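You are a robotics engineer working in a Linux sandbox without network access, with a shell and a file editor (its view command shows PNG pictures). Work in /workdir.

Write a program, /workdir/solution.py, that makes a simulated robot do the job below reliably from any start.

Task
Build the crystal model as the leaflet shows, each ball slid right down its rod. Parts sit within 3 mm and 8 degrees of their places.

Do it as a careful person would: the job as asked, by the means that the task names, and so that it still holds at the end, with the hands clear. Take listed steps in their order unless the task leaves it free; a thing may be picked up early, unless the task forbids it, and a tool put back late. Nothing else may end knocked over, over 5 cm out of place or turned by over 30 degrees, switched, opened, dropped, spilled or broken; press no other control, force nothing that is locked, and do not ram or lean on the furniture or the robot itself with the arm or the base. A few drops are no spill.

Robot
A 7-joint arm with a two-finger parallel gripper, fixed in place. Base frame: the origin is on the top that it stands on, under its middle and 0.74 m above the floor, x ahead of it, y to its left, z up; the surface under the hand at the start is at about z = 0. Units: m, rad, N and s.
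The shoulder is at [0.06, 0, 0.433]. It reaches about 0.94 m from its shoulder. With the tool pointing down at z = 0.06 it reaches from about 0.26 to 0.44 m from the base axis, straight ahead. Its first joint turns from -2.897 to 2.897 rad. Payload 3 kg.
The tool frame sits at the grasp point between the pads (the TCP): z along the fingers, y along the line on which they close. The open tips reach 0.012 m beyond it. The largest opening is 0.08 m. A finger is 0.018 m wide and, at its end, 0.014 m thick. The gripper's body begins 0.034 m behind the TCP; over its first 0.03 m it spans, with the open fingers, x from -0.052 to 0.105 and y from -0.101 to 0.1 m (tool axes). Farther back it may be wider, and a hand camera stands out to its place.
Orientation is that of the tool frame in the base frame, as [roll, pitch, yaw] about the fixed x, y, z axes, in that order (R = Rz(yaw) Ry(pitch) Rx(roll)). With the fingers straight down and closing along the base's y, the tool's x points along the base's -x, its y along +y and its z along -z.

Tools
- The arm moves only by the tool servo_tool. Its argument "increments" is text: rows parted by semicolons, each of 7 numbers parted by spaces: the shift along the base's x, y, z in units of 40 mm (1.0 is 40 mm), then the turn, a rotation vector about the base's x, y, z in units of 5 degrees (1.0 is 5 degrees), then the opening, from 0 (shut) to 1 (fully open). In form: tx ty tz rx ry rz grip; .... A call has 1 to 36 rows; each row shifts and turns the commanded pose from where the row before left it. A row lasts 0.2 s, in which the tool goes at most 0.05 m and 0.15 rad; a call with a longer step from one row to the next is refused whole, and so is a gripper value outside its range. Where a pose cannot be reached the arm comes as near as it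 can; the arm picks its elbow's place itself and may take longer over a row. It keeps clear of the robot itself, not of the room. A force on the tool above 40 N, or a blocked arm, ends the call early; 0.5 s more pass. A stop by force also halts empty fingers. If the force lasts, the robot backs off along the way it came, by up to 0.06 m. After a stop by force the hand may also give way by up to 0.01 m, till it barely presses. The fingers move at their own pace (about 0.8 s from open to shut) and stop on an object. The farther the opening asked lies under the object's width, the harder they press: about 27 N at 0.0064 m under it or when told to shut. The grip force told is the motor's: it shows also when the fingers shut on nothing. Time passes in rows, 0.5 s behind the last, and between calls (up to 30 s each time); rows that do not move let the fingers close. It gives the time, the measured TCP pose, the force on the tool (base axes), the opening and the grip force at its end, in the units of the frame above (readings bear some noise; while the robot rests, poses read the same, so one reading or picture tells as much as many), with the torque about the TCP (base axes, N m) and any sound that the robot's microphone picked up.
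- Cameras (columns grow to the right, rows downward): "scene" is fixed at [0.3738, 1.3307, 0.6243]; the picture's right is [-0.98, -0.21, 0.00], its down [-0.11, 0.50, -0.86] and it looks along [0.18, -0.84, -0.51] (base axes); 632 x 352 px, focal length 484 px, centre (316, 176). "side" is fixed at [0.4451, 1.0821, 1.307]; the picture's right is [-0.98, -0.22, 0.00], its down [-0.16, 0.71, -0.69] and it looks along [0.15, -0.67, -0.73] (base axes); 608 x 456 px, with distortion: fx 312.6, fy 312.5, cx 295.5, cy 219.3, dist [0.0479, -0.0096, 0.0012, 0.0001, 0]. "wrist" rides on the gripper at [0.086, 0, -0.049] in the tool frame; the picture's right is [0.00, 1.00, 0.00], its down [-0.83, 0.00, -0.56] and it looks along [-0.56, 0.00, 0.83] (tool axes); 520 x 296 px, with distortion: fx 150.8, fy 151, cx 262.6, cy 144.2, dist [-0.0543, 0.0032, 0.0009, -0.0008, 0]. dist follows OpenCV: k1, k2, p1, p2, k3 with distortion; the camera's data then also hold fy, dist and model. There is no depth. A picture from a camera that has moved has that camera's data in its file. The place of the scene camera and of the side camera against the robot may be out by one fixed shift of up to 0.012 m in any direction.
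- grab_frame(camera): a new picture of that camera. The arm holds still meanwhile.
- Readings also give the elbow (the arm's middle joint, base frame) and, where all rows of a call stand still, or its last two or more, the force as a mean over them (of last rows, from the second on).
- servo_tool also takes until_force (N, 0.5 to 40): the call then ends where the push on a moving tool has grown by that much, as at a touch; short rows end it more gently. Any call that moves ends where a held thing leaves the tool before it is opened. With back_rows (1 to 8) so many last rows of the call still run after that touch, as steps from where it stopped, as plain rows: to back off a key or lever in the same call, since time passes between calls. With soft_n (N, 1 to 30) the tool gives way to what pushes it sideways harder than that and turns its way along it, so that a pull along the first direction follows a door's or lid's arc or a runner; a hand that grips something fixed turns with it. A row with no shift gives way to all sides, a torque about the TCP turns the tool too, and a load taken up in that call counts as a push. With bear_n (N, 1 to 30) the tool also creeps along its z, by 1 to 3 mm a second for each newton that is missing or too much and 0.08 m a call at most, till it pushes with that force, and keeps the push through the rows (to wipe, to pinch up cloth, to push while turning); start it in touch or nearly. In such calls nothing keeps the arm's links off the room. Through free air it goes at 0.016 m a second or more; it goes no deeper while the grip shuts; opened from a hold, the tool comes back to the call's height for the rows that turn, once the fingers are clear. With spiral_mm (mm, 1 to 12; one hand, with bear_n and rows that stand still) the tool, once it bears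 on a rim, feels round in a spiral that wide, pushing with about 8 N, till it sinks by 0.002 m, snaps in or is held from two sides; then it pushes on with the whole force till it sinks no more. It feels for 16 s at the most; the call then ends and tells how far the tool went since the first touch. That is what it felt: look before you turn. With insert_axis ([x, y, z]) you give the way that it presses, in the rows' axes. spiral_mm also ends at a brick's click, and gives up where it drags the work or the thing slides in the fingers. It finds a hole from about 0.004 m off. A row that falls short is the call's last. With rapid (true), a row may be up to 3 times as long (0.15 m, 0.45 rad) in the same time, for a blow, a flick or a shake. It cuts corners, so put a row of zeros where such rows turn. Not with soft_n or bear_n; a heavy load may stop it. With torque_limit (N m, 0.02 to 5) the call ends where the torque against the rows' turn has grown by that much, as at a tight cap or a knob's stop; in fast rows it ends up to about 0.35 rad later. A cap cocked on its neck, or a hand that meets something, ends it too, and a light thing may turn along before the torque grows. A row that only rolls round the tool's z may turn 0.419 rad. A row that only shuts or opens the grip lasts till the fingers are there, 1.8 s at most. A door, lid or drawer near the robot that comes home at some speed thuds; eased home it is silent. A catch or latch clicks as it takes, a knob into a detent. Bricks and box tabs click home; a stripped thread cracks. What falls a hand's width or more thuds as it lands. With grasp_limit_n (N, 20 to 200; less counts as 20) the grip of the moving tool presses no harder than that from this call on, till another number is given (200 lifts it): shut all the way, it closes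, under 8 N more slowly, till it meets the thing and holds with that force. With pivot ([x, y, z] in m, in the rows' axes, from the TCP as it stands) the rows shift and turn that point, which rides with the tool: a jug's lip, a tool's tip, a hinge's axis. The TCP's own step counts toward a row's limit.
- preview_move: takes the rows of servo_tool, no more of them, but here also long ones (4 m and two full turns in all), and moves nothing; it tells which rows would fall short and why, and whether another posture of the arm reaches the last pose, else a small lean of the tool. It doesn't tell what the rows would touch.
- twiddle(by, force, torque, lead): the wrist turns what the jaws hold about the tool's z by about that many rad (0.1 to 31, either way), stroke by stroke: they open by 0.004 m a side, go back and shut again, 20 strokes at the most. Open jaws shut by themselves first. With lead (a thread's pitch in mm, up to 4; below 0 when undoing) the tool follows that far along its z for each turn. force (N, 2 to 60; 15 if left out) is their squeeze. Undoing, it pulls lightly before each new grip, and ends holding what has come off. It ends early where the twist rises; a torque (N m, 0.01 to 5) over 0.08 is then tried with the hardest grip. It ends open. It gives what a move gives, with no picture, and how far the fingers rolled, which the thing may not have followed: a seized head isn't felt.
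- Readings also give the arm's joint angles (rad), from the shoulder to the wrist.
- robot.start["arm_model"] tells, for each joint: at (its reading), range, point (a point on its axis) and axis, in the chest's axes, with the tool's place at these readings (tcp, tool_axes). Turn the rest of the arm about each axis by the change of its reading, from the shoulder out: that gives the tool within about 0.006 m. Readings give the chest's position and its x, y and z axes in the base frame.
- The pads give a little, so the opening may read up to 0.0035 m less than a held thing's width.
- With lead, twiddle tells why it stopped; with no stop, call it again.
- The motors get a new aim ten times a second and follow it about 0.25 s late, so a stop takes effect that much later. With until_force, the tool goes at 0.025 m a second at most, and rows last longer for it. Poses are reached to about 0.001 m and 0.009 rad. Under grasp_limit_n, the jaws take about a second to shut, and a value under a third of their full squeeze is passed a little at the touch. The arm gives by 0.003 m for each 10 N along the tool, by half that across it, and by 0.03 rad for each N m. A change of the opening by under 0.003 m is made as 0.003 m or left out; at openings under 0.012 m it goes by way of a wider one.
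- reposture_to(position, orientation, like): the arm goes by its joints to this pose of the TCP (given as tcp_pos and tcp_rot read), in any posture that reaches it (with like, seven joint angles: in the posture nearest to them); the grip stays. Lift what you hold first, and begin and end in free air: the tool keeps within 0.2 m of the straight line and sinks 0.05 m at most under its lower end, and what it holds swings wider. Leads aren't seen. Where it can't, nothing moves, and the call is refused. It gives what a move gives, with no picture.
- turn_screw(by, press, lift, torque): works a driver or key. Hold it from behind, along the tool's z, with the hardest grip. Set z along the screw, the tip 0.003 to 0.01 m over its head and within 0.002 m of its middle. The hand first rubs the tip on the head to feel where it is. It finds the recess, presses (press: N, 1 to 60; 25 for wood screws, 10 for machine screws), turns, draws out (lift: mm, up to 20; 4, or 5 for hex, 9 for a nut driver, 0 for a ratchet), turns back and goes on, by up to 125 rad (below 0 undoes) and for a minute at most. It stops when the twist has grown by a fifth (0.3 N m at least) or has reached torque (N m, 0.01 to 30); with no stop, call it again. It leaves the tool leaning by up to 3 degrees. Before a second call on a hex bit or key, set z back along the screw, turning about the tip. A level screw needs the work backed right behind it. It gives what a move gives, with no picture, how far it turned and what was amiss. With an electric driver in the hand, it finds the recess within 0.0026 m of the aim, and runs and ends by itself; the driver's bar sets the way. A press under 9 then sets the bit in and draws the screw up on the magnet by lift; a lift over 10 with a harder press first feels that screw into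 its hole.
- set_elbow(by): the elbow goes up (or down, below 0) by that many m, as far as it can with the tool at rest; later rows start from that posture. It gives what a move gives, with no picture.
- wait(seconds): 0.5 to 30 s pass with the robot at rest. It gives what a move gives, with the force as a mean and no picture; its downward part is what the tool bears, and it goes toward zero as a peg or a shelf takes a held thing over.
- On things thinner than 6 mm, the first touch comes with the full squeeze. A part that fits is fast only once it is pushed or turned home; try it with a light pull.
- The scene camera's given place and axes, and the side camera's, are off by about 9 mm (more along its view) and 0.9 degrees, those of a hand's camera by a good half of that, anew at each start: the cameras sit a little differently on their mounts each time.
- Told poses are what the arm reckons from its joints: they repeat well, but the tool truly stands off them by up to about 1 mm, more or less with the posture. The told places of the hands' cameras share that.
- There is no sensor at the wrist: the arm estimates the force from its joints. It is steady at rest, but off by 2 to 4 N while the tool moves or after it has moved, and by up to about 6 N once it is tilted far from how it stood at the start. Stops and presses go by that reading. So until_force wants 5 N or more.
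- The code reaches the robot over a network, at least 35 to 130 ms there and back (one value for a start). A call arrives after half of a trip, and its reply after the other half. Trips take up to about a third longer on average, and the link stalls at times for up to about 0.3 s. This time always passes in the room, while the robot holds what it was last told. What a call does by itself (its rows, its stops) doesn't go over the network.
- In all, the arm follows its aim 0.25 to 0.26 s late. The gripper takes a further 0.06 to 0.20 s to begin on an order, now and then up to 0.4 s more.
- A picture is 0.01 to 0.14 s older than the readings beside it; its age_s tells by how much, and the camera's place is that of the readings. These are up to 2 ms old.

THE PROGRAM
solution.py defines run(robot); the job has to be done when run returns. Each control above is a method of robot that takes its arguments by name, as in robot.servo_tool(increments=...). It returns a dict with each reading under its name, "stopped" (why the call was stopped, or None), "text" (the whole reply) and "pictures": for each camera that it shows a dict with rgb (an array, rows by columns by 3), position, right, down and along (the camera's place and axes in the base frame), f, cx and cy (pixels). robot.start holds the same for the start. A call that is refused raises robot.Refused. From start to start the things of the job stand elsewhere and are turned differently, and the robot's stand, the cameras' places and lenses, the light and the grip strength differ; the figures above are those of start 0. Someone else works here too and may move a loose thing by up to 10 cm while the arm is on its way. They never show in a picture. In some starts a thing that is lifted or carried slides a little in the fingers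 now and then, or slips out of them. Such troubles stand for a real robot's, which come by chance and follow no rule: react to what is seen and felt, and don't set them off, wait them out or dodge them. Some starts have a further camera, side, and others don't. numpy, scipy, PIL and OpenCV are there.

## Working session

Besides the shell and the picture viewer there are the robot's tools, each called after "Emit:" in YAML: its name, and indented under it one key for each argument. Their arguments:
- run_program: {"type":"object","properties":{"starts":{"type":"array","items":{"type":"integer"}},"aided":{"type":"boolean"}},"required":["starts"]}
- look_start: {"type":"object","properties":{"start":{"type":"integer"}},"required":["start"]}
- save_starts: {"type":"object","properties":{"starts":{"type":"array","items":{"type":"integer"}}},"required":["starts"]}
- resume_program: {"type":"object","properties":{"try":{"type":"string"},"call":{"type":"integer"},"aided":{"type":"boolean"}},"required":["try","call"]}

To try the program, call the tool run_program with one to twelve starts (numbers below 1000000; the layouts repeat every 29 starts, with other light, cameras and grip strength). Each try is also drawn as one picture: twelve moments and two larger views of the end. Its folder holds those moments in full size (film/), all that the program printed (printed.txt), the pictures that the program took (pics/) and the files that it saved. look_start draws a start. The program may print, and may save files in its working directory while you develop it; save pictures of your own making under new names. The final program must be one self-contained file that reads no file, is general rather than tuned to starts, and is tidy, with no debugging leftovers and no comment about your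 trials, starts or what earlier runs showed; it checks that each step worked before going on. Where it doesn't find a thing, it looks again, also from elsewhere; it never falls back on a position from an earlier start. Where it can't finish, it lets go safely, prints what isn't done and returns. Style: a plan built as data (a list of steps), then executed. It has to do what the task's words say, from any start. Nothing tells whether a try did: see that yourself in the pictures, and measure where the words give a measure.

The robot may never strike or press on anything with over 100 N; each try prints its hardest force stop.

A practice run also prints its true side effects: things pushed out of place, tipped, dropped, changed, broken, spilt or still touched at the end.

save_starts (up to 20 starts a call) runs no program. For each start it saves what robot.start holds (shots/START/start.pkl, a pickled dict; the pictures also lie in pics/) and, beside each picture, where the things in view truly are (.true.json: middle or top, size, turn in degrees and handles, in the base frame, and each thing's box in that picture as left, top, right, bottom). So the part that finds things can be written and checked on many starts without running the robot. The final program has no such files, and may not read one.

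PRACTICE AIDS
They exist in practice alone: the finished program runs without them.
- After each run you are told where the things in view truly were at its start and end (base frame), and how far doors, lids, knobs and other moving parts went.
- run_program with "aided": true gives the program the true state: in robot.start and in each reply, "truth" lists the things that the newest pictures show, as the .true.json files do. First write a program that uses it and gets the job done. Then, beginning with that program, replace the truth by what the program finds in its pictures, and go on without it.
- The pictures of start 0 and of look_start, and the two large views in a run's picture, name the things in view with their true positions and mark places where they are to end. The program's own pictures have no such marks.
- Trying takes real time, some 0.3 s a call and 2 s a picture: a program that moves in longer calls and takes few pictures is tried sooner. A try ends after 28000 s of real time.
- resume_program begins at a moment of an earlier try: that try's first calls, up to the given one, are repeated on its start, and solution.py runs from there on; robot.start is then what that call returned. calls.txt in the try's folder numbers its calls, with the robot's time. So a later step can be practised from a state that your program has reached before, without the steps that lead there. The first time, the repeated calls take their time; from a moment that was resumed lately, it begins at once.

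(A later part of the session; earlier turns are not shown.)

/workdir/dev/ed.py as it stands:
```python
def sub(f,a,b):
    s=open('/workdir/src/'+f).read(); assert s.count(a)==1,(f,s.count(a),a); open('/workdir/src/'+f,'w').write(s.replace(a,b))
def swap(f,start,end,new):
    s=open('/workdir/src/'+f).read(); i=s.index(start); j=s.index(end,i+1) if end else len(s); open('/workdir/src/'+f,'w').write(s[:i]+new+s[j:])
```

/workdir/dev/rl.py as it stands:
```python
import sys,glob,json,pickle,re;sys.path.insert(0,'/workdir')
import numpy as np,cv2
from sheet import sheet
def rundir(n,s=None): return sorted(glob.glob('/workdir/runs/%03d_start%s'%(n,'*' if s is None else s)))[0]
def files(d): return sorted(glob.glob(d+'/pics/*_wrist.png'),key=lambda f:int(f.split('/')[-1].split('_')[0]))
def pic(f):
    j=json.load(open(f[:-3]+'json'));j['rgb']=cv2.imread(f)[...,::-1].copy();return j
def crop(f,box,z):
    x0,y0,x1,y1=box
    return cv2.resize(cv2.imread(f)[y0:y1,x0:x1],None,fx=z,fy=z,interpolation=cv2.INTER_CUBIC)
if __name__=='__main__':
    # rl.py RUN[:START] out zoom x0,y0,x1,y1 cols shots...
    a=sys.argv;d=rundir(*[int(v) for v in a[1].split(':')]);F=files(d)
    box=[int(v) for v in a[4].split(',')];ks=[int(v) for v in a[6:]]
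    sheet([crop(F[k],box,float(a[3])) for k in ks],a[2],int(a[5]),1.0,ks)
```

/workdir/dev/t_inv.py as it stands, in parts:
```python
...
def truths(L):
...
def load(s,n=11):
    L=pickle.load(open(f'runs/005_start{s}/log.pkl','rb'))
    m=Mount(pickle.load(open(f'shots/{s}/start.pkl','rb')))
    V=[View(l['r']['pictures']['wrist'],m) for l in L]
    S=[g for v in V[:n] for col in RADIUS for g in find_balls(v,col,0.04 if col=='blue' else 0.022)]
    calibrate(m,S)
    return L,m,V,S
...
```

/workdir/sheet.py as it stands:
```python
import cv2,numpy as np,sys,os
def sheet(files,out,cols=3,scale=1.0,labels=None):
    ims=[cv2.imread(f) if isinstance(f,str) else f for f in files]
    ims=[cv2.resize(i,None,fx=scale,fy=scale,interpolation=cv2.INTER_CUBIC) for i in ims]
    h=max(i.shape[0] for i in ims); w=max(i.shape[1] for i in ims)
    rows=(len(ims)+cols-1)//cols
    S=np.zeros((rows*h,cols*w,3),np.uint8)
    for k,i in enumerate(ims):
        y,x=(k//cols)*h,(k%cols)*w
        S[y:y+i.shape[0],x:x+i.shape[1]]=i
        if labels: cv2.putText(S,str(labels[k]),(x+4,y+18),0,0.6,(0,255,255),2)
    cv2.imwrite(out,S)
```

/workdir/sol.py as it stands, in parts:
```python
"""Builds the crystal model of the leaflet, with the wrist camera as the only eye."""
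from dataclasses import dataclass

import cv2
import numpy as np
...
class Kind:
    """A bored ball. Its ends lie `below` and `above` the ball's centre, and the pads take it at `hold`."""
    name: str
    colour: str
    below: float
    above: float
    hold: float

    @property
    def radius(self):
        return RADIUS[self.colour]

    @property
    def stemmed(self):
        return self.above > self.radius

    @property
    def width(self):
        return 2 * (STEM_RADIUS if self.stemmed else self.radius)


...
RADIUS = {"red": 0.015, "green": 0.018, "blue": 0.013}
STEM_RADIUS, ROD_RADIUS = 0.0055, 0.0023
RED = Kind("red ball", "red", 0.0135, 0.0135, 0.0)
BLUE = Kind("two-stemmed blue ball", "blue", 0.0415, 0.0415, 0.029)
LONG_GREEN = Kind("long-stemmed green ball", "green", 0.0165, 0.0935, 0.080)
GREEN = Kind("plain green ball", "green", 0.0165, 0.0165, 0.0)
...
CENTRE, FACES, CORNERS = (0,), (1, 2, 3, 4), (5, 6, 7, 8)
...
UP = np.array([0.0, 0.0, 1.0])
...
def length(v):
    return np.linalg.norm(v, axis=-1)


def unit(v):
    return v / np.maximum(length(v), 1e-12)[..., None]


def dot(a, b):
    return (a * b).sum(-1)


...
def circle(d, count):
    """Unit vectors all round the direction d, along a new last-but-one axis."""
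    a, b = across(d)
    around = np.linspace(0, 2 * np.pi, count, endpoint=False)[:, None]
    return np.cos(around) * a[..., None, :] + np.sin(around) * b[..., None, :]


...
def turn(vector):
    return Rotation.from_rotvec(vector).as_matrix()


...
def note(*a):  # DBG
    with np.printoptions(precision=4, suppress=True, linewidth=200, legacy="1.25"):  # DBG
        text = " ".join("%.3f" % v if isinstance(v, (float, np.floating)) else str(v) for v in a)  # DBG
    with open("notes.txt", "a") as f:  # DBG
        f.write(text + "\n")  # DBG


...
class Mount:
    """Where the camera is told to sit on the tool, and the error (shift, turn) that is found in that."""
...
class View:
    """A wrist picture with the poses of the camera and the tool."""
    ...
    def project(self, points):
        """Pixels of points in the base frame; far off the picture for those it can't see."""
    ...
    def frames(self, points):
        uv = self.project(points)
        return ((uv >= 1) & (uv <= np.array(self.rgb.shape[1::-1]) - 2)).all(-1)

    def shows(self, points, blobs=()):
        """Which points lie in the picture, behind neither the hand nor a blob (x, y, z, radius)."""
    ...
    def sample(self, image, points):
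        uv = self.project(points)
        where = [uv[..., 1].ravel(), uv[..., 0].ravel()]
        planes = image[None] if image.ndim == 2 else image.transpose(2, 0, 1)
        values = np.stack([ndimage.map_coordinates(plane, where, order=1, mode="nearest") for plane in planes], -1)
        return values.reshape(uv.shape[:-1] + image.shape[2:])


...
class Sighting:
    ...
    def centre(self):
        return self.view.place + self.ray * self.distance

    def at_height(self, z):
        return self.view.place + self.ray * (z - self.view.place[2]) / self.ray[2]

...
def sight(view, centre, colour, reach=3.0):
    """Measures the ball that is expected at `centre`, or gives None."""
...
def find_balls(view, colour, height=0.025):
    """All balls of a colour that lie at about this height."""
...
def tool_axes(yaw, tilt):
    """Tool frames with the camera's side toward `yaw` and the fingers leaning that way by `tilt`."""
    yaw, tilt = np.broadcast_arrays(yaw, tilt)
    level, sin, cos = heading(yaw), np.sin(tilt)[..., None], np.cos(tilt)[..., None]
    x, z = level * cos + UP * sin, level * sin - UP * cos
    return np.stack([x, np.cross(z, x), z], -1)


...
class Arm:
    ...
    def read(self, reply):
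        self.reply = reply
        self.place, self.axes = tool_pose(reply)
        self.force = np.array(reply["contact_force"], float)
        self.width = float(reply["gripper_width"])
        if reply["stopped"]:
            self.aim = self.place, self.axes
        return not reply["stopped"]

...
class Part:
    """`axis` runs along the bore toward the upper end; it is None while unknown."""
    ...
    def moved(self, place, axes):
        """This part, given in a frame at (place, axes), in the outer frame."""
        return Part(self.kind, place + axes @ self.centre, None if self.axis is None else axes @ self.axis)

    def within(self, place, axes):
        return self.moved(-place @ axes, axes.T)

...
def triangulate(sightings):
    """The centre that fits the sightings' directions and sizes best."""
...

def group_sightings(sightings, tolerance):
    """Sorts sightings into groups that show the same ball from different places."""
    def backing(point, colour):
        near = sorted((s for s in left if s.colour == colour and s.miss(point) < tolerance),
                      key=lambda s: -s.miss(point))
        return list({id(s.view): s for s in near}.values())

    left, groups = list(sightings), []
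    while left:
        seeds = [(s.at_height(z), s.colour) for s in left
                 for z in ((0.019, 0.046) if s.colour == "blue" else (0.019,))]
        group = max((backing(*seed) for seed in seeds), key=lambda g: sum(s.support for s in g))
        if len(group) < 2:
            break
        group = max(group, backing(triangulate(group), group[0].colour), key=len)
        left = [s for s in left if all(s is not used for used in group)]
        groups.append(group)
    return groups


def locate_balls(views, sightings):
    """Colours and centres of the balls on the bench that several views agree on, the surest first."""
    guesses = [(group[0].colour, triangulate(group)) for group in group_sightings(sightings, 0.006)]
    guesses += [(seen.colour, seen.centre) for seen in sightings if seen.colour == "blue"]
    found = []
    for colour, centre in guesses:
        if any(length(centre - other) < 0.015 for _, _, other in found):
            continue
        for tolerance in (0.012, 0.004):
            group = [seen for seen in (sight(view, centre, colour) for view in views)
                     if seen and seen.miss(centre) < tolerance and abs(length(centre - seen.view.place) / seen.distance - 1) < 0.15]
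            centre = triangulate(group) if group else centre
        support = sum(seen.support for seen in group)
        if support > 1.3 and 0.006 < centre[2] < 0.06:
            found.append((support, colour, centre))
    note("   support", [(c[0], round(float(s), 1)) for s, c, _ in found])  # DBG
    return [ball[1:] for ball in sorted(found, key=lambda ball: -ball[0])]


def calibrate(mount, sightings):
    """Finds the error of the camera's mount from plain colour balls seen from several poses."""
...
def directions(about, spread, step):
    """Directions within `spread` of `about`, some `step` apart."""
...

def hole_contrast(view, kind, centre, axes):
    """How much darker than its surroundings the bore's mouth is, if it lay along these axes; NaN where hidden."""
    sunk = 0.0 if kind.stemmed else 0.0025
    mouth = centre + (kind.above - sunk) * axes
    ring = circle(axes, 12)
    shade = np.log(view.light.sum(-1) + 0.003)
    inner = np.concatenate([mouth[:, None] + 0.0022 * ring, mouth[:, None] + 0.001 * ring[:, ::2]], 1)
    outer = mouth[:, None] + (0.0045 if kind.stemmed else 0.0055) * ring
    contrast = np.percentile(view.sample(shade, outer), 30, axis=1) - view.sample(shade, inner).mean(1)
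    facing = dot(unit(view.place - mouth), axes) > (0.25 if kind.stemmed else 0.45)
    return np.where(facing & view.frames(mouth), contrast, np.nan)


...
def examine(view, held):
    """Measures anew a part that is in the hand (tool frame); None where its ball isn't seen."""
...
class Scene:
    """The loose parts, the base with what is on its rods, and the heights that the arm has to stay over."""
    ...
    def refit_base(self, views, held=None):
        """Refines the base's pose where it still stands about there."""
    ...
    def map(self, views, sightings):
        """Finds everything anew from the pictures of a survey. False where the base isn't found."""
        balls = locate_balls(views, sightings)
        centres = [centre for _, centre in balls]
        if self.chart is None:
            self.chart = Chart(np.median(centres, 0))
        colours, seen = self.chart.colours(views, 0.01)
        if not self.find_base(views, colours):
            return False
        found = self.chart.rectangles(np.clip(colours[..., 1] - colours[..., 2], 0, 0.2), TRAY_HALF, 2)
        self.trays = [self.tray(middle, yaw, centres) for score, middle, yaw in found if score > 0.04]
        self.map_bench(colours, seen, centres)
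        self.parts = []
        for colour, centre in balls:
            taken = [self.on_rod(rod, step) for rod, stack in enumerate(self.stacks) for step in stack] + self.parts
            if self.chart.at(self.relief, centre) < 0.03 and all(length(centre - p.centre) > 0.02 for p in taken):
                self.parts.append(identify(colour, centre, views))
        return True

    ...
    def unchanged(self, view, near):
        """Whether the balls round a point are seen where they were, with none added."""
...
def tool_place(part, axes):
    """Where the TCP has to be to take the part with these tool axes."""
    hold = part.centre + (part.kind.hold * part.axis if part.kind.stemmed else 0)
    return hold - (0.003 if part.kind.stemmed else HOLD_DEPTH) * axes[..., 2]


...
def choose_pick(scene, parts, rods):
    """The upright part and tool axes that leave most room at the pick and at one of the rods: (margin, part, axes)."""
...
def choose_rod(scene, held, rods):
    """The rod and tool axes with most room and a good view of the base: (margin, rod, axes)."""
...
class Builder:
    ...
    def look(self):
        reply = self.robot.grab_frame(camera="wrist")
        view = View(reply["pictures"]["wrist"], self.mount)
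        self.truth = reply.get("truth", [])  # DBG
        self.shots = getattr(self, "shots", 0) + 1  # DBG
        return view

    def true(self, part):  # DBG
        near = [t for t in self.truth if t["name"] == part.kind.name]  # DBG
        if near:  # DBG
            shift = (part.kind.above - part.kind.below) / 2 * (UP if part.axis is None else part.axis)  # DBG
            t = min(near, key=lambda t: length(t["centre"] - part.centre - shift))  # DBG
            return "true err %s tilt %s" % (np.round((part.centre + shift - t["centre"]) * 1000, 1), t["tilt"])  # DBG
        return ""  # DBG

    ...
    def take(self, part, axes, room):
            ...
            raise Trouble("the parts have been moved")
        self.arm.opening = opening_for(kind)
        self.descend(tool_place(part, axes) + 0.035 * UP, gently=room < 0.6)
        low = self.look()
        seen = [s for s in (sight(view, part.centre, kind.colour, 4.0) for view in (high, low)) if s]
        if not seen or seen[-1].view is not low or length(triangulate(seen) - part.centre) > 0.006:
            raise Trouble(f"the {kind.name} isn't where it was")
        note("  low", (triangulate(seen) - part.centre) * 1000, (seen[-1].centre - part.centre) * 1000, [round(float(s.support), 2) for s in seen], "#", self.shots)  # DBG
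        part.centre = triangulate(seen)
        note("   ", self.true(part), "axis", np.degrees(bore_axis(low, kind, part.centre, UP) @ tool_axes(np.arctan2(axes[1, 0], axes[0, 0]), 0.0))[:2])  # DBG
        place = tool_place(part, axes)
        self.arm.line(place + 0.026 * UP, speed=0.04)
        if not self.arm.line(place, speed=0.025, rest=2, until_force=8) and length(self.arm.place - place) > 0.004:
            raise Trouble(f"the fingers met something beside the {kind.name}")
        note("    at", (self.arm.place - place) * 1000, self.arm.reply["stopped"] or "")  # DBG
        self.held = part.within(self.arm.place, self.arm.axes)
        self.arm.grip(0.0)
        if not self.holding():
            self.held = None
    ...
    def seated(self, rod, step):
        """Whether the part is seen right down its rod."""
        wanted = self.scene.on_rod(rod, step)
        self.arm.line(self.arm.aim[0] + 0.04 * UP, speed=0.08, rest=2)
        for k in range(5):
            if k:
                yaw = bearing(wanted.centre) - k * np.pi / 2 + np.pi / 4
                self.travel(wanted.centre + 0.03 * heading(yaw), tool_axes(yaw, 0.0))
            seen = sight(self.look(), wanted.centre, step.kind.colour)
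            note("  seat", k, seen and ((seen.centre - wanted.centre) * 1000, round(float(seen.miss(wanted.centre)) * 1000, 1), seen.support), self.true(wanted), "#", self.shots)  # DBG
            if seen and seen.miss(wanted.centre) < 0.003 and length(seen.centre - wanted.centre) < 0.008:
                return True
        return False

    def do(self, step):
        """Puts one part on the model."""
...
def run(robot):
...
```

View /tmp/a.png

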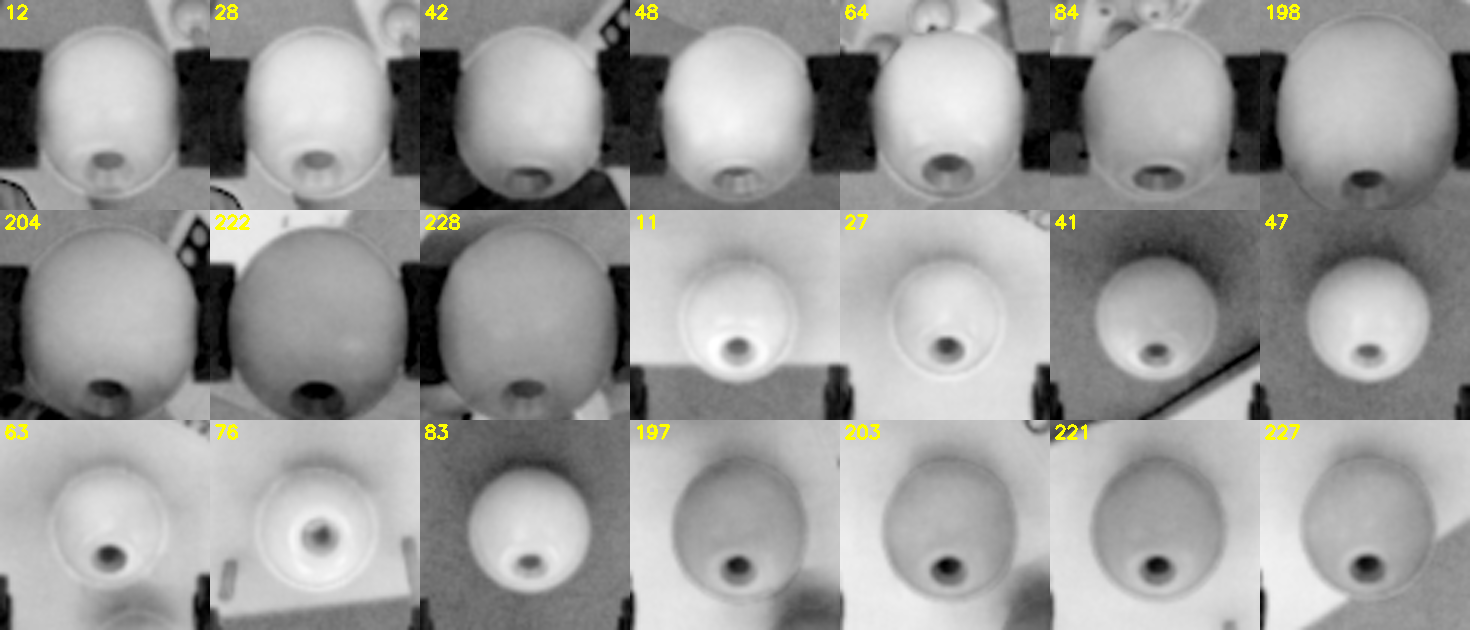

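```bash
cd /workdir && cat dev/ed.py && cat > dev/t_prof.py <<'EOF'
import sys,time,cProfile,pstats;sys.path.insert(0,'dev')
from rl import *
import sol;from sol import *
sol.note=lambda *a:None
d=rundir(8);F=files(d)
m=Mount(pickle.load(open('shots/2/start.pkl','rb')))
def go():
    V=[View(pic(f),m) for f in F[2:10]]
    S=[s for v in V for c,h in (("red", 0.02), ("green", 0.023), ("blue", 0.04)) for s in find_balls(v,c,h)]
    calibrate(m,S);sc=Scene();sc.map(V,S)
    parts=[p for p in sc.parts if p.kind is RED and p.upright]
    r,p,ax=choose_pick(sc,parts,FACES)
    choose_rod(sc,p.within(tool_place(p,ax),ax),FACES)
    v=View(pic(F[10]),m);sc.unchanged(v,p.centre)
    v=View(pic(F[12]),m);h=examine(v,Part(RED,np.array([0,0,.004]),UP@tool_axes(0.,.26)));sc.refit_base([v],h)
cProfile.run('go()','/tmp/prof')
pstats.Stats('/tmp/prof').sort_stats('cumtime').print_stats('sol.py',28)
EOF
python dev/t_prof.py | cut -c1-120 | tail -32
```

```text
def sub(f,a,b):
    s=open('/workdir/src/'+f).read(); assert s.count(a)==1,(f,s.count(a),a); open('/workdir/src/'+f,'w').write(s.replace(a,b))
def swap(f,start,end,new):
    s=open('/workdir/src/'+f).read(); i=s.index(start); j=s.index(end,i+1) if end else len(s); open('/workdir/src/'+f,'w').write(s[:i]+new+s[j:])

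   ncalls  tottime  percall  cumtime  percall filename:lineno(function)
        1    0.001    0.001    9.243    9.243 /workdir/sol.py:816(map)
        1    0.002    0.002    4.748    4.748 /workdir/sol.py:522(locate_balls)
      356    0.014    0.000    4.667    0.013 /workdir/sol.py:297(sight)
        3    0.003    0.001    4.505    1.502 /workdir/sol.py:502(group_sightings)
     1870    0.007    0.000    4.424    0.002 /workdir/sol.py:504(backing)
    64978    0.168    0.000    4.398    0.000 /workdir/sol.py:250(miss)
      627    0.722    0.001    3.850    0.006 /workdir/sol.py:254(rim_points)
    11023    0.025    0.000    3.778    0.000 /workdir/sol.py:505(<genexpr>)
        1    0.000    0.000    3.080    3.080 /workdir/sol.py:541(calibrate)
      270    0.001    0.000    3.061    0.011 /workdir/sol.py:531(<genexpr>)
       15    0.003    0.000    1.868    0.125 /workdir/sol.py:600(identify)
     1947    0.031    0.000    1.781    0.001 /workdir/sol.py:200(sample)
        2    0.120    0.060    1.751    0.875 /workdir/sol.py:683(rectangles)
       27    0.009    0.000    1.624    0.060 /workdir/sol.py:312(find_balls)
      170    0.113    0.001    1.562    0.009 /workdir/sol.py:579(hole_contrast)
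   115112    0.112    0.000    1.279    0.000 /workdir/sol.py:74(length)
       14    0.209    0.015    1.108    0.079 /workdir/sol.py:918(margin)
        1    0.000    0.000    1.050    1.050 /workdir/sol.py:977(choose_pick)
     3300    0.823    0.000    1.006    0.000 /workdir/sol.py:164(project)
        1    0.001    0.001    0.760    0.760 /workdir/sol.py:835(find_base)
      620    0.154    0.000    0.745    0.001 /workdir/sol.py:277(fit_cone)
    34911    0.362    0.000    0.680    0.000 /workdir/sol.py:217(peak)
        8    0.000    0.000    0.656    0.082 /workdir/sol.py:971(thread_margins)
    71300    0.114    0.000    0.651    0.000 /workdir/sol.py:235(ray)
    74934    0.171    0.000    0.636    0.000 /workdir/sol.py:160(axes)
     9153    0.004    0.000    0.628    0.000 /workdir/sol.py:506(<lambda>)
        1    0.066    0.066    0.586    0.586 /workdir/sol.py:667(colours)
    76420    0.478    0.000    0.478    0.000 /workdir/sol.py:108(turn)
```

```bash
cd /workdir && grep -e '^   id' -e '^survey' -e '^   gone' -e '^   new' -e '^   supp' runs/008_start2/notes.txt | cut -c1-150 | sed 's/   id //' | head -75; grep -v -e '^   id' -e '^   support' runs/008_start2/notes.txt | sed 's/stopped in row.*/STOP/' | cut -c1-150 | tail -n 52 | grep -v -e '^   base' -e over
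```

```text
   support [('r', 7.7), ('r', 7.4), ('r', 6.6), ('g', 6.7), ('r', 6.3), ('g', 5.7), ('g', 5.6), ('r', 6.0), ('g', 5.4), ('r', 4.7), ('g', 3.8), ('g', 
red [0.7763 0.2639 0.0215] 6 stem 0.000 0.000 hole 0.563 0.563 0.000
red [0.7762 0.322  0.0218] 6 stem 0.000 0.000 hole 0.507 0.507 0.000
green [ 0.7563 -0.0578  0.0246] 6 stem 0.000 0.889 hole 0.843 0.843 3.657
red [0.7761 0.38   0.0219] 6 stem 0.000 0.000 hole 0.549 0.549 5.784
red [0.6388 0.457  0.0144] 6 stem 0.000 0.889 hole 0.406 0.406 4.480
red [0.6318 0.2813 0.0134] 6 stem 0.000 0.889 hole 0.421 0.421 8.584
green [ 0.7726 -0.2315  0.0242] 6 stem 0.000 0.444 hole 0.764 0.764 0.000
green [ 0.7617 -0.1157  0.0243] 6 stem 0.000 0.444 hole 0.699 0.699 0.000
green [ 0.7673 -0.1737  0.0244] 6 stem 0.000 0.593 hole 0.739 0.739 0.000
red [0.687  0.3691 0.0218] 6 stem 0.061 0.741 hole 0.437 0.437 3.657
green [ 0.7067 -0.2378  0.0239] 6 stem 0.970 0.974 hole 0.133 -0.188 107.666
green [ 0.6906 -0.0641  0.024 ] 6 stem 0.970 0.974 hole 0.091 -0.214 57.475
green [ 0.696  -0.122   0.0236] 6 stem 0.970 0.974 hole 0.100 -0.169 92.569
green [ 0.7014 -0.1798  0.024 ] 6 stem 0.970 0.974 hole 0.112 -0.176 73.798
survey [-0.0003 -0.0059  0.0026  0.0051  0.0091 -0.0065] ['r', 'r', 'p', 'r', 'r', 'r', 'p', 'p', 'p', 'r', 'l', 'l', 'l', 'l', 't'] 2
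   support [('r', 7.5), ('r', 6.7), ('g', 6.2), ('g', 5.6), ('g', 5.6), ('g', 5.4), ('g', 4.4), ('g', 4.3), ('g', 3.8), ('g', 3.8), ('r', 3.5)]
red [0.7747 0.3801 0.0221] 6 stem 0.000 0.000 hole 0.511 0.511 5.784
red [0.7361 0.3467 0.0228] 6 stem 0.000 0.000 hole 0.306 -0.120 48.942
green [ 0.7562 -0.058   0.0248] 6 stem 0.000 0.889 hole 0.839 0.839 3.657
green [ 0.7726 -0.2315  0.0247] 6 stem 0.000 0.467 hole 0.797 0.797 0.000
green [ 0.7617 -0.1157  0.0247] 6 stem 0.000 0.444 hole 0.741 0.741 5.173
green [ 0.7672 -0.1734  0.0247] 6 stem 0.000 0.889 hole 0.753 0.753 2.586
green [ 0.6905 -0.0641  0.0241] 6 stem 0.970 0.974 hole 0.086 -0.202 97.078
green [ 0.7068 -0.2376  0.0241] 6 stem 0.970 0.970 hole 0.276 -0.182 42.673
green [ 0.7013 -0.1798  0.024 ] 6 stem 0.970 0.974 hole 0.079 -0.212 111.883
green [ 0.6959 -0.1219  0.0245] 6 stem 0.970 0.974 hole 0.092 -0.223 98.551
survey [-0.0003 -0.0059  0.0026  0.0051  0.0091 -0.0065] ['r', 'r?', 'p', 'p', 'p', 'p', 'l', 'l', 'l', 'l'] 2
red [0.7363 0.3467 0.0235] 4 stem 0.000 0.022 hole 1.081 -0.009 36.538
red [0.613  0.3597 0.0139] 4 stem 0.000 0.296 hole 0.415 0.415 2.586
   support [('g', 5.3), ('g', 5.2), ('g', 4.8), ('g', 4.7), ('g', 4.6), ('g', 3.5), ('g', 3.0), ('r', 2.7)]
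green [ 0.7562 -0.0578  0.0243] 6 stem 0.000 0.889 hole 0.693 0.693 3.657
green [ 0.7618 -0.1155  0.024 ] 6 stem 0.000 0.444 hole 0.555 0.555 0.000
green [ 0.7727 -0.2312  0.0243] 6 stem 0.061 0.444 hole 0.521 0.521 5.173
green [ 0.7672 -0.1732  0.0247] 6 stem 0.000 0.741 hole 0.335 0.335 2.586
green [ 0.6905 -0.0637  0.0236] 6 stem 0.970 0.974 hole 0.067 -0.189 75.673
green [ 0.7013 -0.1794  0.0243] 6 stem 0.364 0.889 hole 0.129 -0.117 101.038
green [ 0.6959 -0.1217  0.0239] 6 stem 0.970 0.974 hole 0.122 -0.170 71.721
survey [-0.0003 -0.0059  0.0026  0.0051  0.0091 -0.0065] ['p', 'p', 'p', 'p', 'l', 'l?', 'l'] 2
green [ 0.7009 -0.1802  0.0255] 4 stem 0.000 0.933 hole 0.126 0.105 17.413
   support [('g', 5.7), ('g', 5.6), ('g', 5.6), ('g', 5.5), ('g', 4.2), ('r', 2.7)]
green [ 0.7562 -0.0581  0.0247] 6 stem 0.000 0.889 hole 0.866 0.866 0.000
green [ 0.7723 -0.2315  0.0246] 6 stem 0.000 0.444 hole 0.746 0.746 0.000
green [ 0.7615 -0.1158  0.0247] 6 stem 0.000 0.444 hole 0.797 0.797 5.173
green [ 0.767  -0.1736  0.0247] 6 stem 0.000 0.444 hole 0.746 0.746 2.586
green [ 0.7011 -0.1799  0.0241] 6 stem 0.970 0.970 hole 0.223 -0.166 75.553
survey [-0.0003 -0.0059  0.0026  0.0051  0.0091 -0.0065] ['p', 'p', 'p', 'p', 'l'] 2
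   support [('g', 5.4), ('g', 5.0), ('g', 4.8), ('g', 4.8), ('r', 2.2), ('g', 3.9)]
green [ 0.7616 -0.1156  0.0242] 6 stem 0.000 0.444 hole 0.637 0.637 0.000
green [ 0.767  -0.1735  0.0241] 6 stem 0.000 0.444 hole 0.577 0.577 5.173
green [ 0.7561 -0.0579  0.0241] 6 stem 0.000 0.889 hole 0.677 0.677 2.586
green [ 0.7725 -0.2314  0.024 ] 6 stem 0.010 0.444 hole 0.464 0.464 2.586
survey [-0.0003 -0.0059  0.0026  0.0051  0.0091 -0.0065] ['p', 'p', 'p', 'p'] 2
   held [0.4804 0.3044 4.6114] moved [-0.0794  0.0155  0.0783] lean [-0.5 -1.2] true err [-1.1  0.6 -0.2] tilt 6 # 211
    in [0.8435 0.4047 1.6954] [-0.2  1.1  1.4] STOP
   held [0.5599 0.2834 4.4748] moved [ 0.0795 -0.021  -0.1366] lean [-0.5 -2.1] true err [-0.9 -0.1 -0.3] tilt 6 # 212
    RETRY
   held [0.5445 0.3037 4.4924] moved [-0.0154  0.0203  0.0176] lean [-0.7 -1.7] true err [-0.8  0.1 -0.1] tilt 6 # 213
    in [ 0.2377 -1.1173 -0.1895] [ 1.9 -1.3  2.3] STOP
   held [0.5237 0.2986 4.4957] moved [-0.0208 -0.0051  0.0033] lean [-1.3 -1.6] true err [-0.7  0.5  0.5] tilt 5 # 214
    RETRY
   held [0.5958 0.3112 4.4244] moved [ 0.0721  0.0125 -0.0713] lean [-1.2 -2.4] true err [-0.9 -0.1 -0. ] tilt 5 # 215
    in [-0.7748  0.8036  1.6309] [1.  1.  2.5] STOP
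   held [0.524  0.34   4.4417] moved [-0.0718  0.0288  0.0174] lean [-1.  -2.7] true err [-0.3 -0.1  0.6] tilt 5 # 216
    RETRY
   held [0.6052 0.3324 4.3757] moved [ 0.0812 -0.0076 -0.0661] lean [-1.1 -3.1] true err [-0.3 -0.6 -0. ] tilt 5 # 217
    in [ -0.228   -0.6058 -12.6985] [1.4 0.3 2.1] 
   held [0.6026 0.2901 4.3812] moved [-0.0026 -0.0423  0.0056] lean [-1.  -2.8] true err [-0.2  0.  -0.1] tilt 4 # 218
  seat 0 (array([ 0.6291, -0.0855,  0.1481]), 0.6, 0.953125) true err [-0.6  0.2 -0.7] tilt 0 # 219
pick plain green ball [ 0.7561 -0.0579  0.0241] r 0.699 room 1.879 tilt 15.000 t 1050.600
  low [-1.361  -0.1443  1.8498] [-1.6577 -1.1892  0.5265] [1.0, 1.0] # 221
    true err [-0.2 -0.   0.9] tilt 0 axis [-5.7622  0.0484]
    at [0.0805 0.1044 0.0176] 
    got 0.034 [-0.4  0.   0.6] 
  rod 7 3.531
   held [-0.2436  0.3003  4.3934] moved [-0.1168  0.3355  0.4089] lean [-6.7 -0.8] true err [-0.4 -0.1 -0.3] tilt 0 # 222
   held [-0.2203  0.2965  4.3192] moved [ 0.0233 -0.0038 -0.0741] lean [ 0.2 -0.8] true err [ 0.2 -0.1  0.6] tilt 7 # 223
    in [  0.0577   0.9087 -12.2345] [0.4 2.1 3.6] 
   held [0.001  0.3082 4.157 ] moved [ 0.2213  0.0117 -0.1622] lean [ 0.1 -0.4] true err [-0.   0.3  0.9] tilt 6 # 224
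  seat 0 (array([ 0.4721, -0.0307, -0.0001]), 0.5, 0.921875) true err [-1.1 -0.2 -0.4] tilt 0 # 225
pick plain green ball [ 0.7725 -0.2314  0.024 ] r 0.749 room 1.868 tilt 15.000 t 1080.900
  low [-2.0906  0.1232  1.6798] [-2.8079 -0.904   0.1599] [1.0, 1.0] # 227
    true err [-0.6 -0.3  0.7] tilt 0 axis [-6.2635  0.1937]
    at [ 0.073  -0.0423  0.2232] 
    got 0.033 [ 2.  -0.4  0.4] 
  rod 6 2.109
   held [0.9647 0.2818 4.3808] moved [1.0303 0.3683 0.1672] lean [-5.7 -2.5] true err [-0.7  0.2  0.3] tilt 0 # 228
   held [1.0524 0.1993 4.3079] moved [ 0.0876 -0.0825 -0.0729] lean [-0.1  0.7] true err [-0.7  0.   0.3] tilt 6 # 229
    in [  1.1222   0.5861 -12.0986] [2.8 2.  4.1] 
   held [0.8622 0.322  4.5088] moved [-0.1902  0.1228  0.2009] lean [-1.5  0.3] true err [-1.3 -0.  -0.3] tilt 5 # 230
  seat 0 (array([-0.0803,  0.3912, -0.553 ]), 0.6, 0.90625) true err [-0.3 -0.1 -0.4] tilt 0 # 231
```

```bash
cd /workdir && python - <<'EOF'
import sys;sys.path.insert(0,'dev')
from ed import *
sub('a_head.py','from dataclasses import dataclass\n','from dataclasses import dataclass\nfrom functools import cached_property\n')
sub('a_head.py','STEM_RADIUS, ROD_RADIUS = 0.0055, 0.0023','STEM_RADIUS, ROD_RADIUS, COUNTERSINK = 0.0063, 0.0023, 0.0045')
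sub('b_view.py','''    @property
    def place(self):''','''    @cached_property
    def shade(self):
        return np.log(self.light.sum(-1) + 0.003)

    @cached_property
    def chroma(self):
        """Log strength of the colour, which highlights don't change."""
        return np.log(np.ptp(self.light, axis=-1) + 0.002)

    @property
    def place(self):''')
swap('e_parts.py','def group_sightings','def locate_balls','''def group_sightings(sightings, tolerance):
    """Sorts sightings into groups that show the same ball from different places."""
    def backing(point, colour):
        miss = length(np.cross(point - eyes, rays))
        near = [k for k in np.argsort(-miss) if miss[k] < tolerance and free[k] and sightings[k].colour == colour]
        return list({id(sightings[k].view): k for k in near}.values())

    eyes, rays = np.array([s.view.place for s in sightings]), np.array([s.ray for s in sightings])
    seeds = [(k, s.at_height(z)) for k, s in enumerate(sightings)
             for z in ((0.019, 0.046) if s.colour == "blue" else (0.019,))]
    free, groups = np.ones(len(sightings), bool), []
    while free.any():
        group = max((backing(point, sightings[k].colour) for k, point in seeds if free[k]),
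                    key=lambda members: sum(sightings[k].support for k in members))
        if len(group) < 2:
            break
        group = max(group, backing(triangulate([sightings[k] for k in group]), sightings[group[0]].colour), key=len)
        free[group] = False
        groups.append([sightings[k] for k in group])
    return groups


''')
swap('e_parts.py','def hole_contrast',None,'''def mouth_match(view, kind, centre, axes):
    """How well the picture shows the bore's mouth, if it lay along each of these axes; NaN where hidden."""
    def ring(image, radius):
        return view.sample(image, mouth[:, None] + radius * around)

    mouth, around = centre + kind.above * axes, circle(axes, 16)
    if kind.stemmed:
        outline = np.abs(ring(view.shade, STEM_RADIUS + 0.0006) - ring(view.shade, STEM_RADIUS - 0.0006))
        match = np.minimum(outline, 0.3) + np.clip(ring(view.shade, 0.005) - ring(view.shade, 0.002), -0.3, 0.3)
    else:
        blur = max(0.001, length(view.place - centre) / view.f)
        match = np.clip(ring(view.chroma, COUNTERSINK + blur) - ring(view.chroma, COUNTERSINK - blur), -1, 1)
    facing = dot(unit(view.place - mouth), axes) > 0.2 + (not kind.stemmed) * 50 * length(view.place - centre) / view.f
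    return np.where(facing & view.frames(mouth), match.mean(1), np.nan)


def stem_cover(view, colour, centre, axes):
    """For a stem along each of these axes: how many points would hide the ball, and how many of them do."""
    radius, toward = RADIUS[colour], unit(view.place - centre)
    root = radius * axes[:, None] + 0.004 * circle(axes, 6)
    points = np.concatenate([root + rise * axes[:, None] for rise in (0, 0.004, 0.008)], 1)
    hiding = (points @ toward > 0) & (length(np.cross(points, toward)) < 0.85 * radius)
    face = view.sample(view.light, centre + 0.6 * radius * circle(toward, 16))
    channel = ("red", "green", "blue").index(colour)
    light = view.sample(view.light, centre + points)
    tint, usual = (1.5 * values[..., channel] - 0.5 * values.sum(-1) for values in (light, face))
    bare = (tint < 0.3 * np.percentile(usual, 60)) & (tint < 0.3 * light[..., channel])
    return hiding.sum(1), (hiding & bare).sum(1)


def identify(colour, centre, views, blobs=()):
    """Tells which kind of part a ball belongs to, and how its bore lies."""
    axes = directions(UP, np.radians(115), 0.08)
    views = [view for view in views if view.shows(centre, blobs)]
    views = sorted(views, key=lambda view: length(view.place - centre))[:6]
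    kind = {"red": RED, "green": GREEN, "blue": BLUE}[colour]
    if kind is BLUE and centre[2] > 0.035:
        return Part(BLUE, centre, UP)
    if not views:
        return Part(kind, centre, None)
    if kind is not RED:
        hiding, bare = np.sum([stem_cover(view, colour, centre, axes) for view in views], 0)
        stem = bare / (hiding + 4)
        note("   st", colour, centre, len(views), "stem", stem[0], stem.max(), np.degrees(np.arccos(axes[np.argmax(stem), 2])))  # DBG
        if kind is BLUE or stem.max() > 0.5:
            axis = UP if stem[0] > stem.max() - 0.15 else axes[np.argmax(stem)]
            return Part(BLUE if kind is BLUE else LONG_GREEN, centre, axis)
    match = np.array([mouth_match(view, kind, centre, sign * axes) for view in views for sign in (1, -1)])
    hole = np.nansum(match, 0) / (np.isfinite(match).sum(0) + 1)
    axis = axes[np.argmax(hole)] * np.sign(axes[np.argmax(hole), 2])
    note("   id", colour, centre, len(views), "hole", hole.max(), hole[:12].max(), np.degrees(np.arccos(axis[2])))  # DBG
    if hole.max() < 0.2:
        return Part(kind, centre, None)
    return Part(kind, centre, UP if axis[2] > np.cos(np.radians(15)) else axis)


def examine(view, held):
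    """Measures anew a part that is in the hand (tool frame); None where its ball isn't seen."""
    kind = held.kind
    pivots = (0, 0.15, -0.15, 0.3, -0.3, 0.5, -0.5, 0.7, -0.7, 0.9, -0.9) if kind.stemmed else (0,)
    for pivot in pivots:
        guess = held.moved(np.zeros(3), turn([0, pivot, 0])).moved(view.tool_place, view.tool_axes)
        for reach in (3.0, 8.0):
            seen = sight(view, guess.centre, kind.colour, reach)
            if seen and length(seen.centre - guess.centre) < 0.016:
                axis = None if guess.axis is None else bore_axis(view, kind, seen.centre, guess.axis)
                return Part(kind, seen.centre, axis).within(view.tool_place, view.tool_axes)
    return None


def bore_axis(view, kind, centre, about):
    """The bore's direction in a close view: `about`, unless the mouth is clearly seen elsewhere."""
    if kind.stemmed:
        axes = turn(np.arange(-0.25, 0.25, 0.0002 / kind.above)[:, None] * view.tool_axes[:, 1]) @ about
    else:
        axes = directions(about, 0.8, 0.025)
    match = np.nan_to_num(mouth_match(view, kind, centre, axes))
    if match.max() < 0.28:
        note("   no mouth", match.max())  # DBG
        return about
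    near = length(axes - axes[np.argmax(match)]) * kind.above < 0.003
    axis = unit(np.maximum(match - 0.8 * match.max(), 0) * near @ axes)
    note("     mouth", match.max(), np.degrees((axis - about) @ view.tool_axes)[:2].round(1))  # DBG
    return axis if length(axis - about) * kind.below > 0.0007 else about
''')
sub('g_scene.py','''                self.parts.append(identify(colour, centre, views))''','''                others = np.array([[*other, RADIUS[tint]] for tint, other in balls if other is not centre])
                self.parts.append(identify(colour, centre, views, others))''')
sub('i_job.py','''        part.centre = triangulate(seen)
        note("   ", self.true(part), "axis", np.degrees(bore_axis(low, kind, part.centre, UP) @ tool_axes(np.arctan2(axes[1, 0], axes[0, 0]), 0.0))[:2])  # DBG
''','''        part.centre = seen[-1].at_height((part.centre[2] + seen[-1].centre[2]) / 2)
        if part.axis is not None and not kind.stemmed:
            part.axis = bore_axis(low, kind, part.centre, part.axis)
        note("   ", self.true(part))  # DBG
''')
sub('i_job.py','seen.miss(wanted.centre) < 0.003 and length(seen.centre - wanted.centre) < 0.008','seen.miss(wanted.centre) < 0.0025 and length(seen.centre - wanted.centre) < 0.02')
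sub('i_job.py','''        self.shots = getattr(self, "shots", 0) + 1  # DBG
''','''        self.shots = getattr(self, "shots", 0) + 1  # DBG
        record(self.shots, self.truth, self.mount.error, self.held and (self.held.kind.name, self.held.centre, self.held.axis), reply["time_s"], self.arm.width)  # DBG
''')
open('src/a_idbg.py','a').write('''def record(*a):  # DBG
    import pickle  # DBG
    with open("looks.pkl", "ab") as f:  # DBG
        pickle.dump(a, f)  # DBG
''')
sub('d_arm.py','''        if reply["stopped"]:
''','''        if "ound" in reply.get("text", "").split("\\n")[-1] or reply.get("sound"): note("   SOUND", reply.get("sound"), reply["text"][-150:])  # DBG
        if reply["stopped"]:
''')
EOF
./build.sh; cat > dev/t_id.py <<'EOF'
import sys;sys.path.insert(0,'dev')
from t_inv import *
import sol
out=[]
sol.note=lambda *a:out.append(a)
for s in (0,2,13,24,9,23):
    L,m,V,S=load(s,8);T=truths(L);B=locate_balls(V[:8],S);R={}
    for col,c in B:
        t=min(T,key=lambda t:length(t[1]-c))
        if length(t[1]-c)>0.01: continue
        out.clear();p=identify(col,c,V[:8],np.array([[*o,RADIUS[k]] for k,o in B if o is not c]))
        for o in out: R.setdefault((t[0][:5],o[0].strip(),t[2]%180),[]).append(np.round(o[5:],2))
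        if t[0]!=p.kind.name or p.upright!=(t[2] in (0,180)): print('BAD',t,p)
    print(s)
    for k,v in R.items(): print('  ',k,np.min(v,0),np.max(v,0))
EOF
python dev/t_id.py
```

```text
BAD ('red ball', array([0.259, 0.7  , 0.013]), 0, 29.0) Part(kind=Kind(name='red ball', colour='red', below=0.0135, above=0.0135, hold=0.0), centre=array([0.2603, 0.7   , 0.0134]), axis=None)
BAD ('plain green ball', array([0.81 , 0.262, 0.025]), 0, 129.0) Part(kind=Kind(name='long-stemmed green ball', colour='green', below=0.0165, above=0.0935, hold=0.08), centre=array([0.8125, 0.2599, 0.0248]), axis=array([-0.9327, -0.318 ,  0.1701]))
BAD ('long-stemmed green ball', array([0.686 , 0.311 , 0.0245]), 0, 129.0) Part(kind=Kind(name='plain green ball', colour='green', below=0.0165, above=0.0165, hold=0.0), centre=array([0.6882, 0.3098, 0.0243]), axis=array([0., 0., 1.]))
BAD ('long-stemmed green ball', array([0.722 , 0.266 , 0.0245]), 0, 129.0) Part(kind=Kind(name='plain green ball', colour='green', below=0.0165, above=0.0165, hold=0.0), centre=array([0.7244, 0.2644, 0.0244]), axis=array([0., 0., 1.]))
BAD ('long-stemmed green ball', array([0.758 , 0.22  , 0.0245]), 0, 129.0) Part(kind=Kind(name='plain green ball', colour='green', below=0.0165, above=0.0165, hold=0.0), centre=array([0.7606, 0.2188, 0.0241]), axis=array([ 0.0753, -0.9918,  0.1028]))
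BAD ('long-stemmed green ball', array([0.795 , 0.175 , 0.0245]), 0, 129.0) Part(kind=Kind(name='plain green ball', colour='green', below=0.0165, above=0.0165, hold=0.0), centre=array([0.7968, 0.1731, 0.0242]), axis=array([0., 0., 1.]))
0
   ('red b', 'id', 0) [0.15 0.15 0.  ] [0.48 0.48 3.66]
   ('plain', 'st', 0) [0. 0. 0.] [  0.     0.57 101.39]
   ('plain', 'id', 0) [0.57 0.57 0.  ] [0.68 0.68 0.  ]
   ('long-', 'st', 0) [0.11 0.17 8.58] [ 0.19  0.41 60.2 ]
   ('long-', 'id', 0) [0.23 0.23 0.  ] [ 0.34  0.34 84.1 ]
BAD ('long-stemmed green ball', array([ 0.69  , -0.065 ,  0.0245]), 0, 95.0) Part(kind=Kind(name='plain green ball', colour='green', below=0.0165, above=0.0165, hold=0.0), centre=array([ 0.6905, -0.0644,  0.0236]), axis=array([0.7116, 0.6917, 0.1232]))
BAD ('long-stemmed green ball', array([ 0.706 , -0.238 ,  0.0245]), 0, 95.0) Part(kind=Kind(name='plain green ball', colour='green', below=0.0165, above=0.0165, hold=0.0), centre=array([ 0.7067, -0.2385,  0.0232]), axis=array([0., 0., 1.]))
BAD ('long-stemmed green ball', array([ 0.696 , -0.122 ,  0.0245]), 0, 95.0) Part(kind=Kind(name='plain green ball', colour='green', below=0.0165, above=0.0165, hold=0.0), centre=array([ 0.6959, -0.1223,  0.0239]), axis=array([-0.0894, -0.9954,  0.0336]))
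BAD ('long-stemmed green ball', array([ 0.701 , -0.18  ,  0.0245]), 0, 95.0) Part(kind=Kind(name='plain green ball', colour='green', below=0.0165, above=0.0165, hold=0.0), centre=array([ 0.7013, -0.1803,  0.0235]), axis=array([0., 0., 1.]))
2
   ('red b', 'id', 0) [0.35 0.35 0.  ] [0.52 0.52 5.17]
   ('plain', 'st', 0) [0. 0. 0.] [ 0.    0.5  99.67]
   ('plain', 'id', 0) [0.55 0.55 0.  ] [0.74 0.74 0.  ]
   ('long-', 'st', 0) [0.09 0.19 8.58] [ 0.17  0.3  30.63]
   ('long-', 'id', 0) [0.23 0.23 5.17] [ 0.29  0.26 88.07]
BAD ('long-stemmed green ball', array([0.617 , 0.387 , 0.0245]), 0, 135.0) Part(kind=Kind(name='long-stemmed green ball', colour='green', below=0.0165, above=0.0935, hold=0.08), centre=array([0.6178, 0.3872, 0.0247]), axis=array([ 0.5143, -0.7994,  0.3106]))
BAD ('long-stemmed green ball', array([0.658 , 0.346 , 0.0245]), 0, 135.0) Part(kind=Kind(name='plain green ball', colour='green', below=0.0165, above=0.0165, hold=0.0), centre=array([0.659 , 0.3462, 0.0244]), axis=array([ 0.0825, -0.9368,  0.3401]))
BAD ('long-stemmed green ball', array([0.699 , 0.305 , 0.0245]), 0, 135.0) Part(kind=Kind(name='plain green ball', colour='green', below=0.0165, above=0.0165, hold=0.0), centre=array([0.7001, 0.3053, 0.0245]), axis=array([-0.0258, -0.9763,  0.2149]))
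BAD ('long-stemmed green ball', array([0.74  , 0.264 , 0.0245]), 0, 135.0) Part(kind=Kind(name='long-stemmed green ball', colour='green', below=0.0165, above=0.0935, hold=0.08), centre=array([0.7411, 0.2643, 0.0245]), axis=array([ 0.2022, -0.4639,  0.8625]))
13
   ('red b', 'id', 0) [0.22 0.22 0.  ] [0.52 0.52 3.66]
   ('plain', 'st', 0) [0. 0. 0.] [ 0.    0.33 99.38]
   ('plain', 'id', 0) [0.57 0.57 0.  ] [0.71 0.71 0.  ]
   ('plain', 'st', 101) [0. 0. 0.] [0. 0. 0.]
   ('plain', 'id', 101) [ 0.34 -0.19 79.32] [ 0.34 -0.19 79.32]
   ('long-', 'st', 0) [ 0.01  0.1  27.76] [ 0.12  0.53 75.67]
   ('long-', 'id', 0) [ 0.21  0.16 70.12] [ 0.28  0.16 77.59]
BAD ('long-stemmed green ball', array([ 0.7   , -0.09  ,  0.0245]), 0, 90.0) Part(kind=Kind(name='plain green ball', colour='green', below=0.0165, above=0.0165, hold=0.0), centre=array([ 0.6999, -0.0892,  0.0243]), axis=array([0., 0., 1.]))
BAD ('long-stemmed green ball', array([ 0.7   , -0.148 ,  0.0245]), 0, 90.0) Part(kind=Kind(name='plain green ball', colour='green', below=0.0165, above=0.0165, hold=0.0), centre=array([ 0.6995, -0.1474,  0.0243]), axis=array([0., 0., 1.]))
BAD ('long-stemmed green ball', array([ 0.699 , -0.206 ,  0.0245]), 0, 90.0) Part(kind=Kind(name='plain green ball', colour='green', below=0.0165, above=0.0165, hold=0.0), centre=array([ 0.6992, -0.2055,  0.0239]), axis=array([0., 0., 1.]))
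BAD ('long-stemmed green ball', array([ 0.699 , -0.264 ,  0.0245]), 0, 90.0) Part(kind=Kind(name='plain green ball', colour='green', below=0.0165, above=0.0165, hold=0.0), centre=array([ 0.6984, -0.2636,  0.0244]), axis=array([0., 0., 1.]))
24
   ('red b', 'id', 0) [0.5 0.5 0. ] [0.61 0.61 2.59]
   ('plain', 'st', 0) [0. 0. 0.] [  0.     0.33 104.33]
   ('plain', 'id', 0) [0.65 0.65 0.  ] [0.73 0.73 2.59]
   ('long-', 'st', 0) [ 0.01  0.09 14.2 ] [  0.11   0.29 108.16]
   ('long-', 'id', 0) [0.25 0.25 0.  ] [0.37 0.37 3.66]
   ('red b', 'id', 100) [ 0.06 -0.26 74.83] [ 0.06 -0.26 74.83]
BAD ('long-stemmed green ball', array([ 0.481 , -0.523 ,  0.0245]), 0, 38.0) Part(kind=Kind(name='plain green ball', colour='green', below=0.0165, above=0.0165, hold=0.0), centre=array([ 0.4796, -0.5229,  0.0249]), axis=array([0., 0., 1.]))
BAD ('long-stemmed green ball', array([ 0.436 , -0.559 ,  0.0245]), 0, 38.0) Part(kind=Kind(name='plain green ball', colour='green', below=0.0165, above=0.0165, hold=0.0), centre=array([ 0.4337, -0.5583,  0.0249]), axis=array([0., 0., 1.]))
BAD ('long-stemmed green ball', array([ 0.39  , -0.595 ,  0.0245]), 0, 38.0) Part(kind=Kind(name='plain green ball', colour='green', below=0.0165, above=0.0165, hold=0.0), centre=array([ 0.3882, -0.5938,  0.0253]), axis=array([0., 0., 1.]))
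BAD ('long-stemmed green ball', array([ 0.344 , -0.63  ,  0.0245]), 0, 38.0) Part(kind=Kind(name='plain green ball', colour='green', below=0.0165, above=0.0165, hold=0.0), centre=array([ 0.3422, -0.6293,  0.0252]), axis=array([-0.931 , -0.2826,  0.2312]))
9
   ('red b', 'id', 0) [0.28 0.28 0.  ] [0.53 0.53 0.  ]
   ('plain', 'st', 0) [0. 0. 0.] [  0.     0.45 101.04]
   ('plain', 'id', 0) [0.53 0.53 0.  ] [0.61 0.61 0.  ]
   ('long-', 'st', 0) [0.06 0.13 7.32] [ 0.16  0.38 36.93]
   ('long-', 'id', 0) [0.27 0.27 0.  ] [ 0.32  0.32 76.63]
BAD ('long-stemmed green ball', array([ 0.697 , -0.012 ,  0.0245]), 0, 89.0) Part(kind=Kind(name='plain green ball', colour='green', below=0.0165, above=0.0165, hold=0.0), centre=array([ 0.6975, -0.0127,  0.0245]), axis=array([0., 0., 1.]))
BAD ('long-stemmed green ball', array([ 0.722 , -0.231 ,  0.0165]), 0, -141.0) Part(kind=Kind(name='plain green ball', colour='green', below=0.0165, above=0.0165, hold=0.0), centre=array([ 0.7221, -0.2318,  0.0166]), axis=array([ 0.0544, -0.9668,  0.2495]))
BAD ('long-stemmed green ball', array([ 0.697 , -0.07  ,  0.0245]), 0, 89.0) Part(kind=Kind(name='plain green ball', colour='green', below=0.0165, above=0.0165, hold=0.0), centre=array([ 0.6969, -0.0706,  0.0246]), axis=None)
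BAD ('long-stemmed green ball', array([ 0.696 , -0.128 ,  0.0245]), 0, 89.0) Part(kind=Kind(name='plain green ball', colour='green', below=0.0165, above=0.0165, hold=0.0), centre=array([ 0.6959, -0.1287,  0.0249]), axis=array([-0.6776,  0.7354,  0.0041]))
23
   ('red b', 'id', 0) [0.34 0.34 0.  ] [0.44 0.44 0.  ]
   ('plain', 'st', 0) [0. 0. 0.] [ 0.    0.25 95.38]
   ('plain', 'id', 0) [0.45 0.45 0.  ] [0.51 0.51 0.  ]
   ('red b', 'id', 80) [ 0.14 -0.23 79.44] [ 0.14 -0.23 79.44]
   ('long-', 'st', 0) [ 0.08  0.22 11.29] [  0.27   0.43 107.36]
   ('long-', 'id', 0) [0.17 0.16 0.  ] [ 0.26  0.25 89.77]
```

```bash
cd /workdir && cat > /tmp/v.py <<'EOF'
import sys;sys.path.insert(0,'dev')
from t_inv import *
import sol
from sheet import sheet
sol.note=lambda *a:None
ims=[]
for s in (2,23):
    L,m,V,S=load(s,8);T=truths(L)
    t=[t for t in T if 'long' in t[0]][1]
    vs=sorted([v for v in V[:8] if v.shows(t[1])],key=lambda v:length(v.place-t[1]))[:5]
    row=[];row2=[]
    for v in vs:
        u=np.clip(v.project(t[1]+0.02*UP).astype(int),[30,30],[489,265]);c=v.light[u[1]-30:u[1]+30,u[0]-30:u[0]+30]
        row.append((c**(1/2.2)*255).astype(np.uint8)[...,::-1])
        g=(1.5*c[...,1]-0.5*c.sum(-1))/c[...,1]
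        row2.append(cv2.applyColorMap(np.clip(g*255,0,255).astype(np.uint8),cv2.COLORMAP_JET))
    ims+=row+row2
sheet(ims,'/tmp/a.png',5,4)
EOF
python /tmp/v.py
```

```text
(no output)
```

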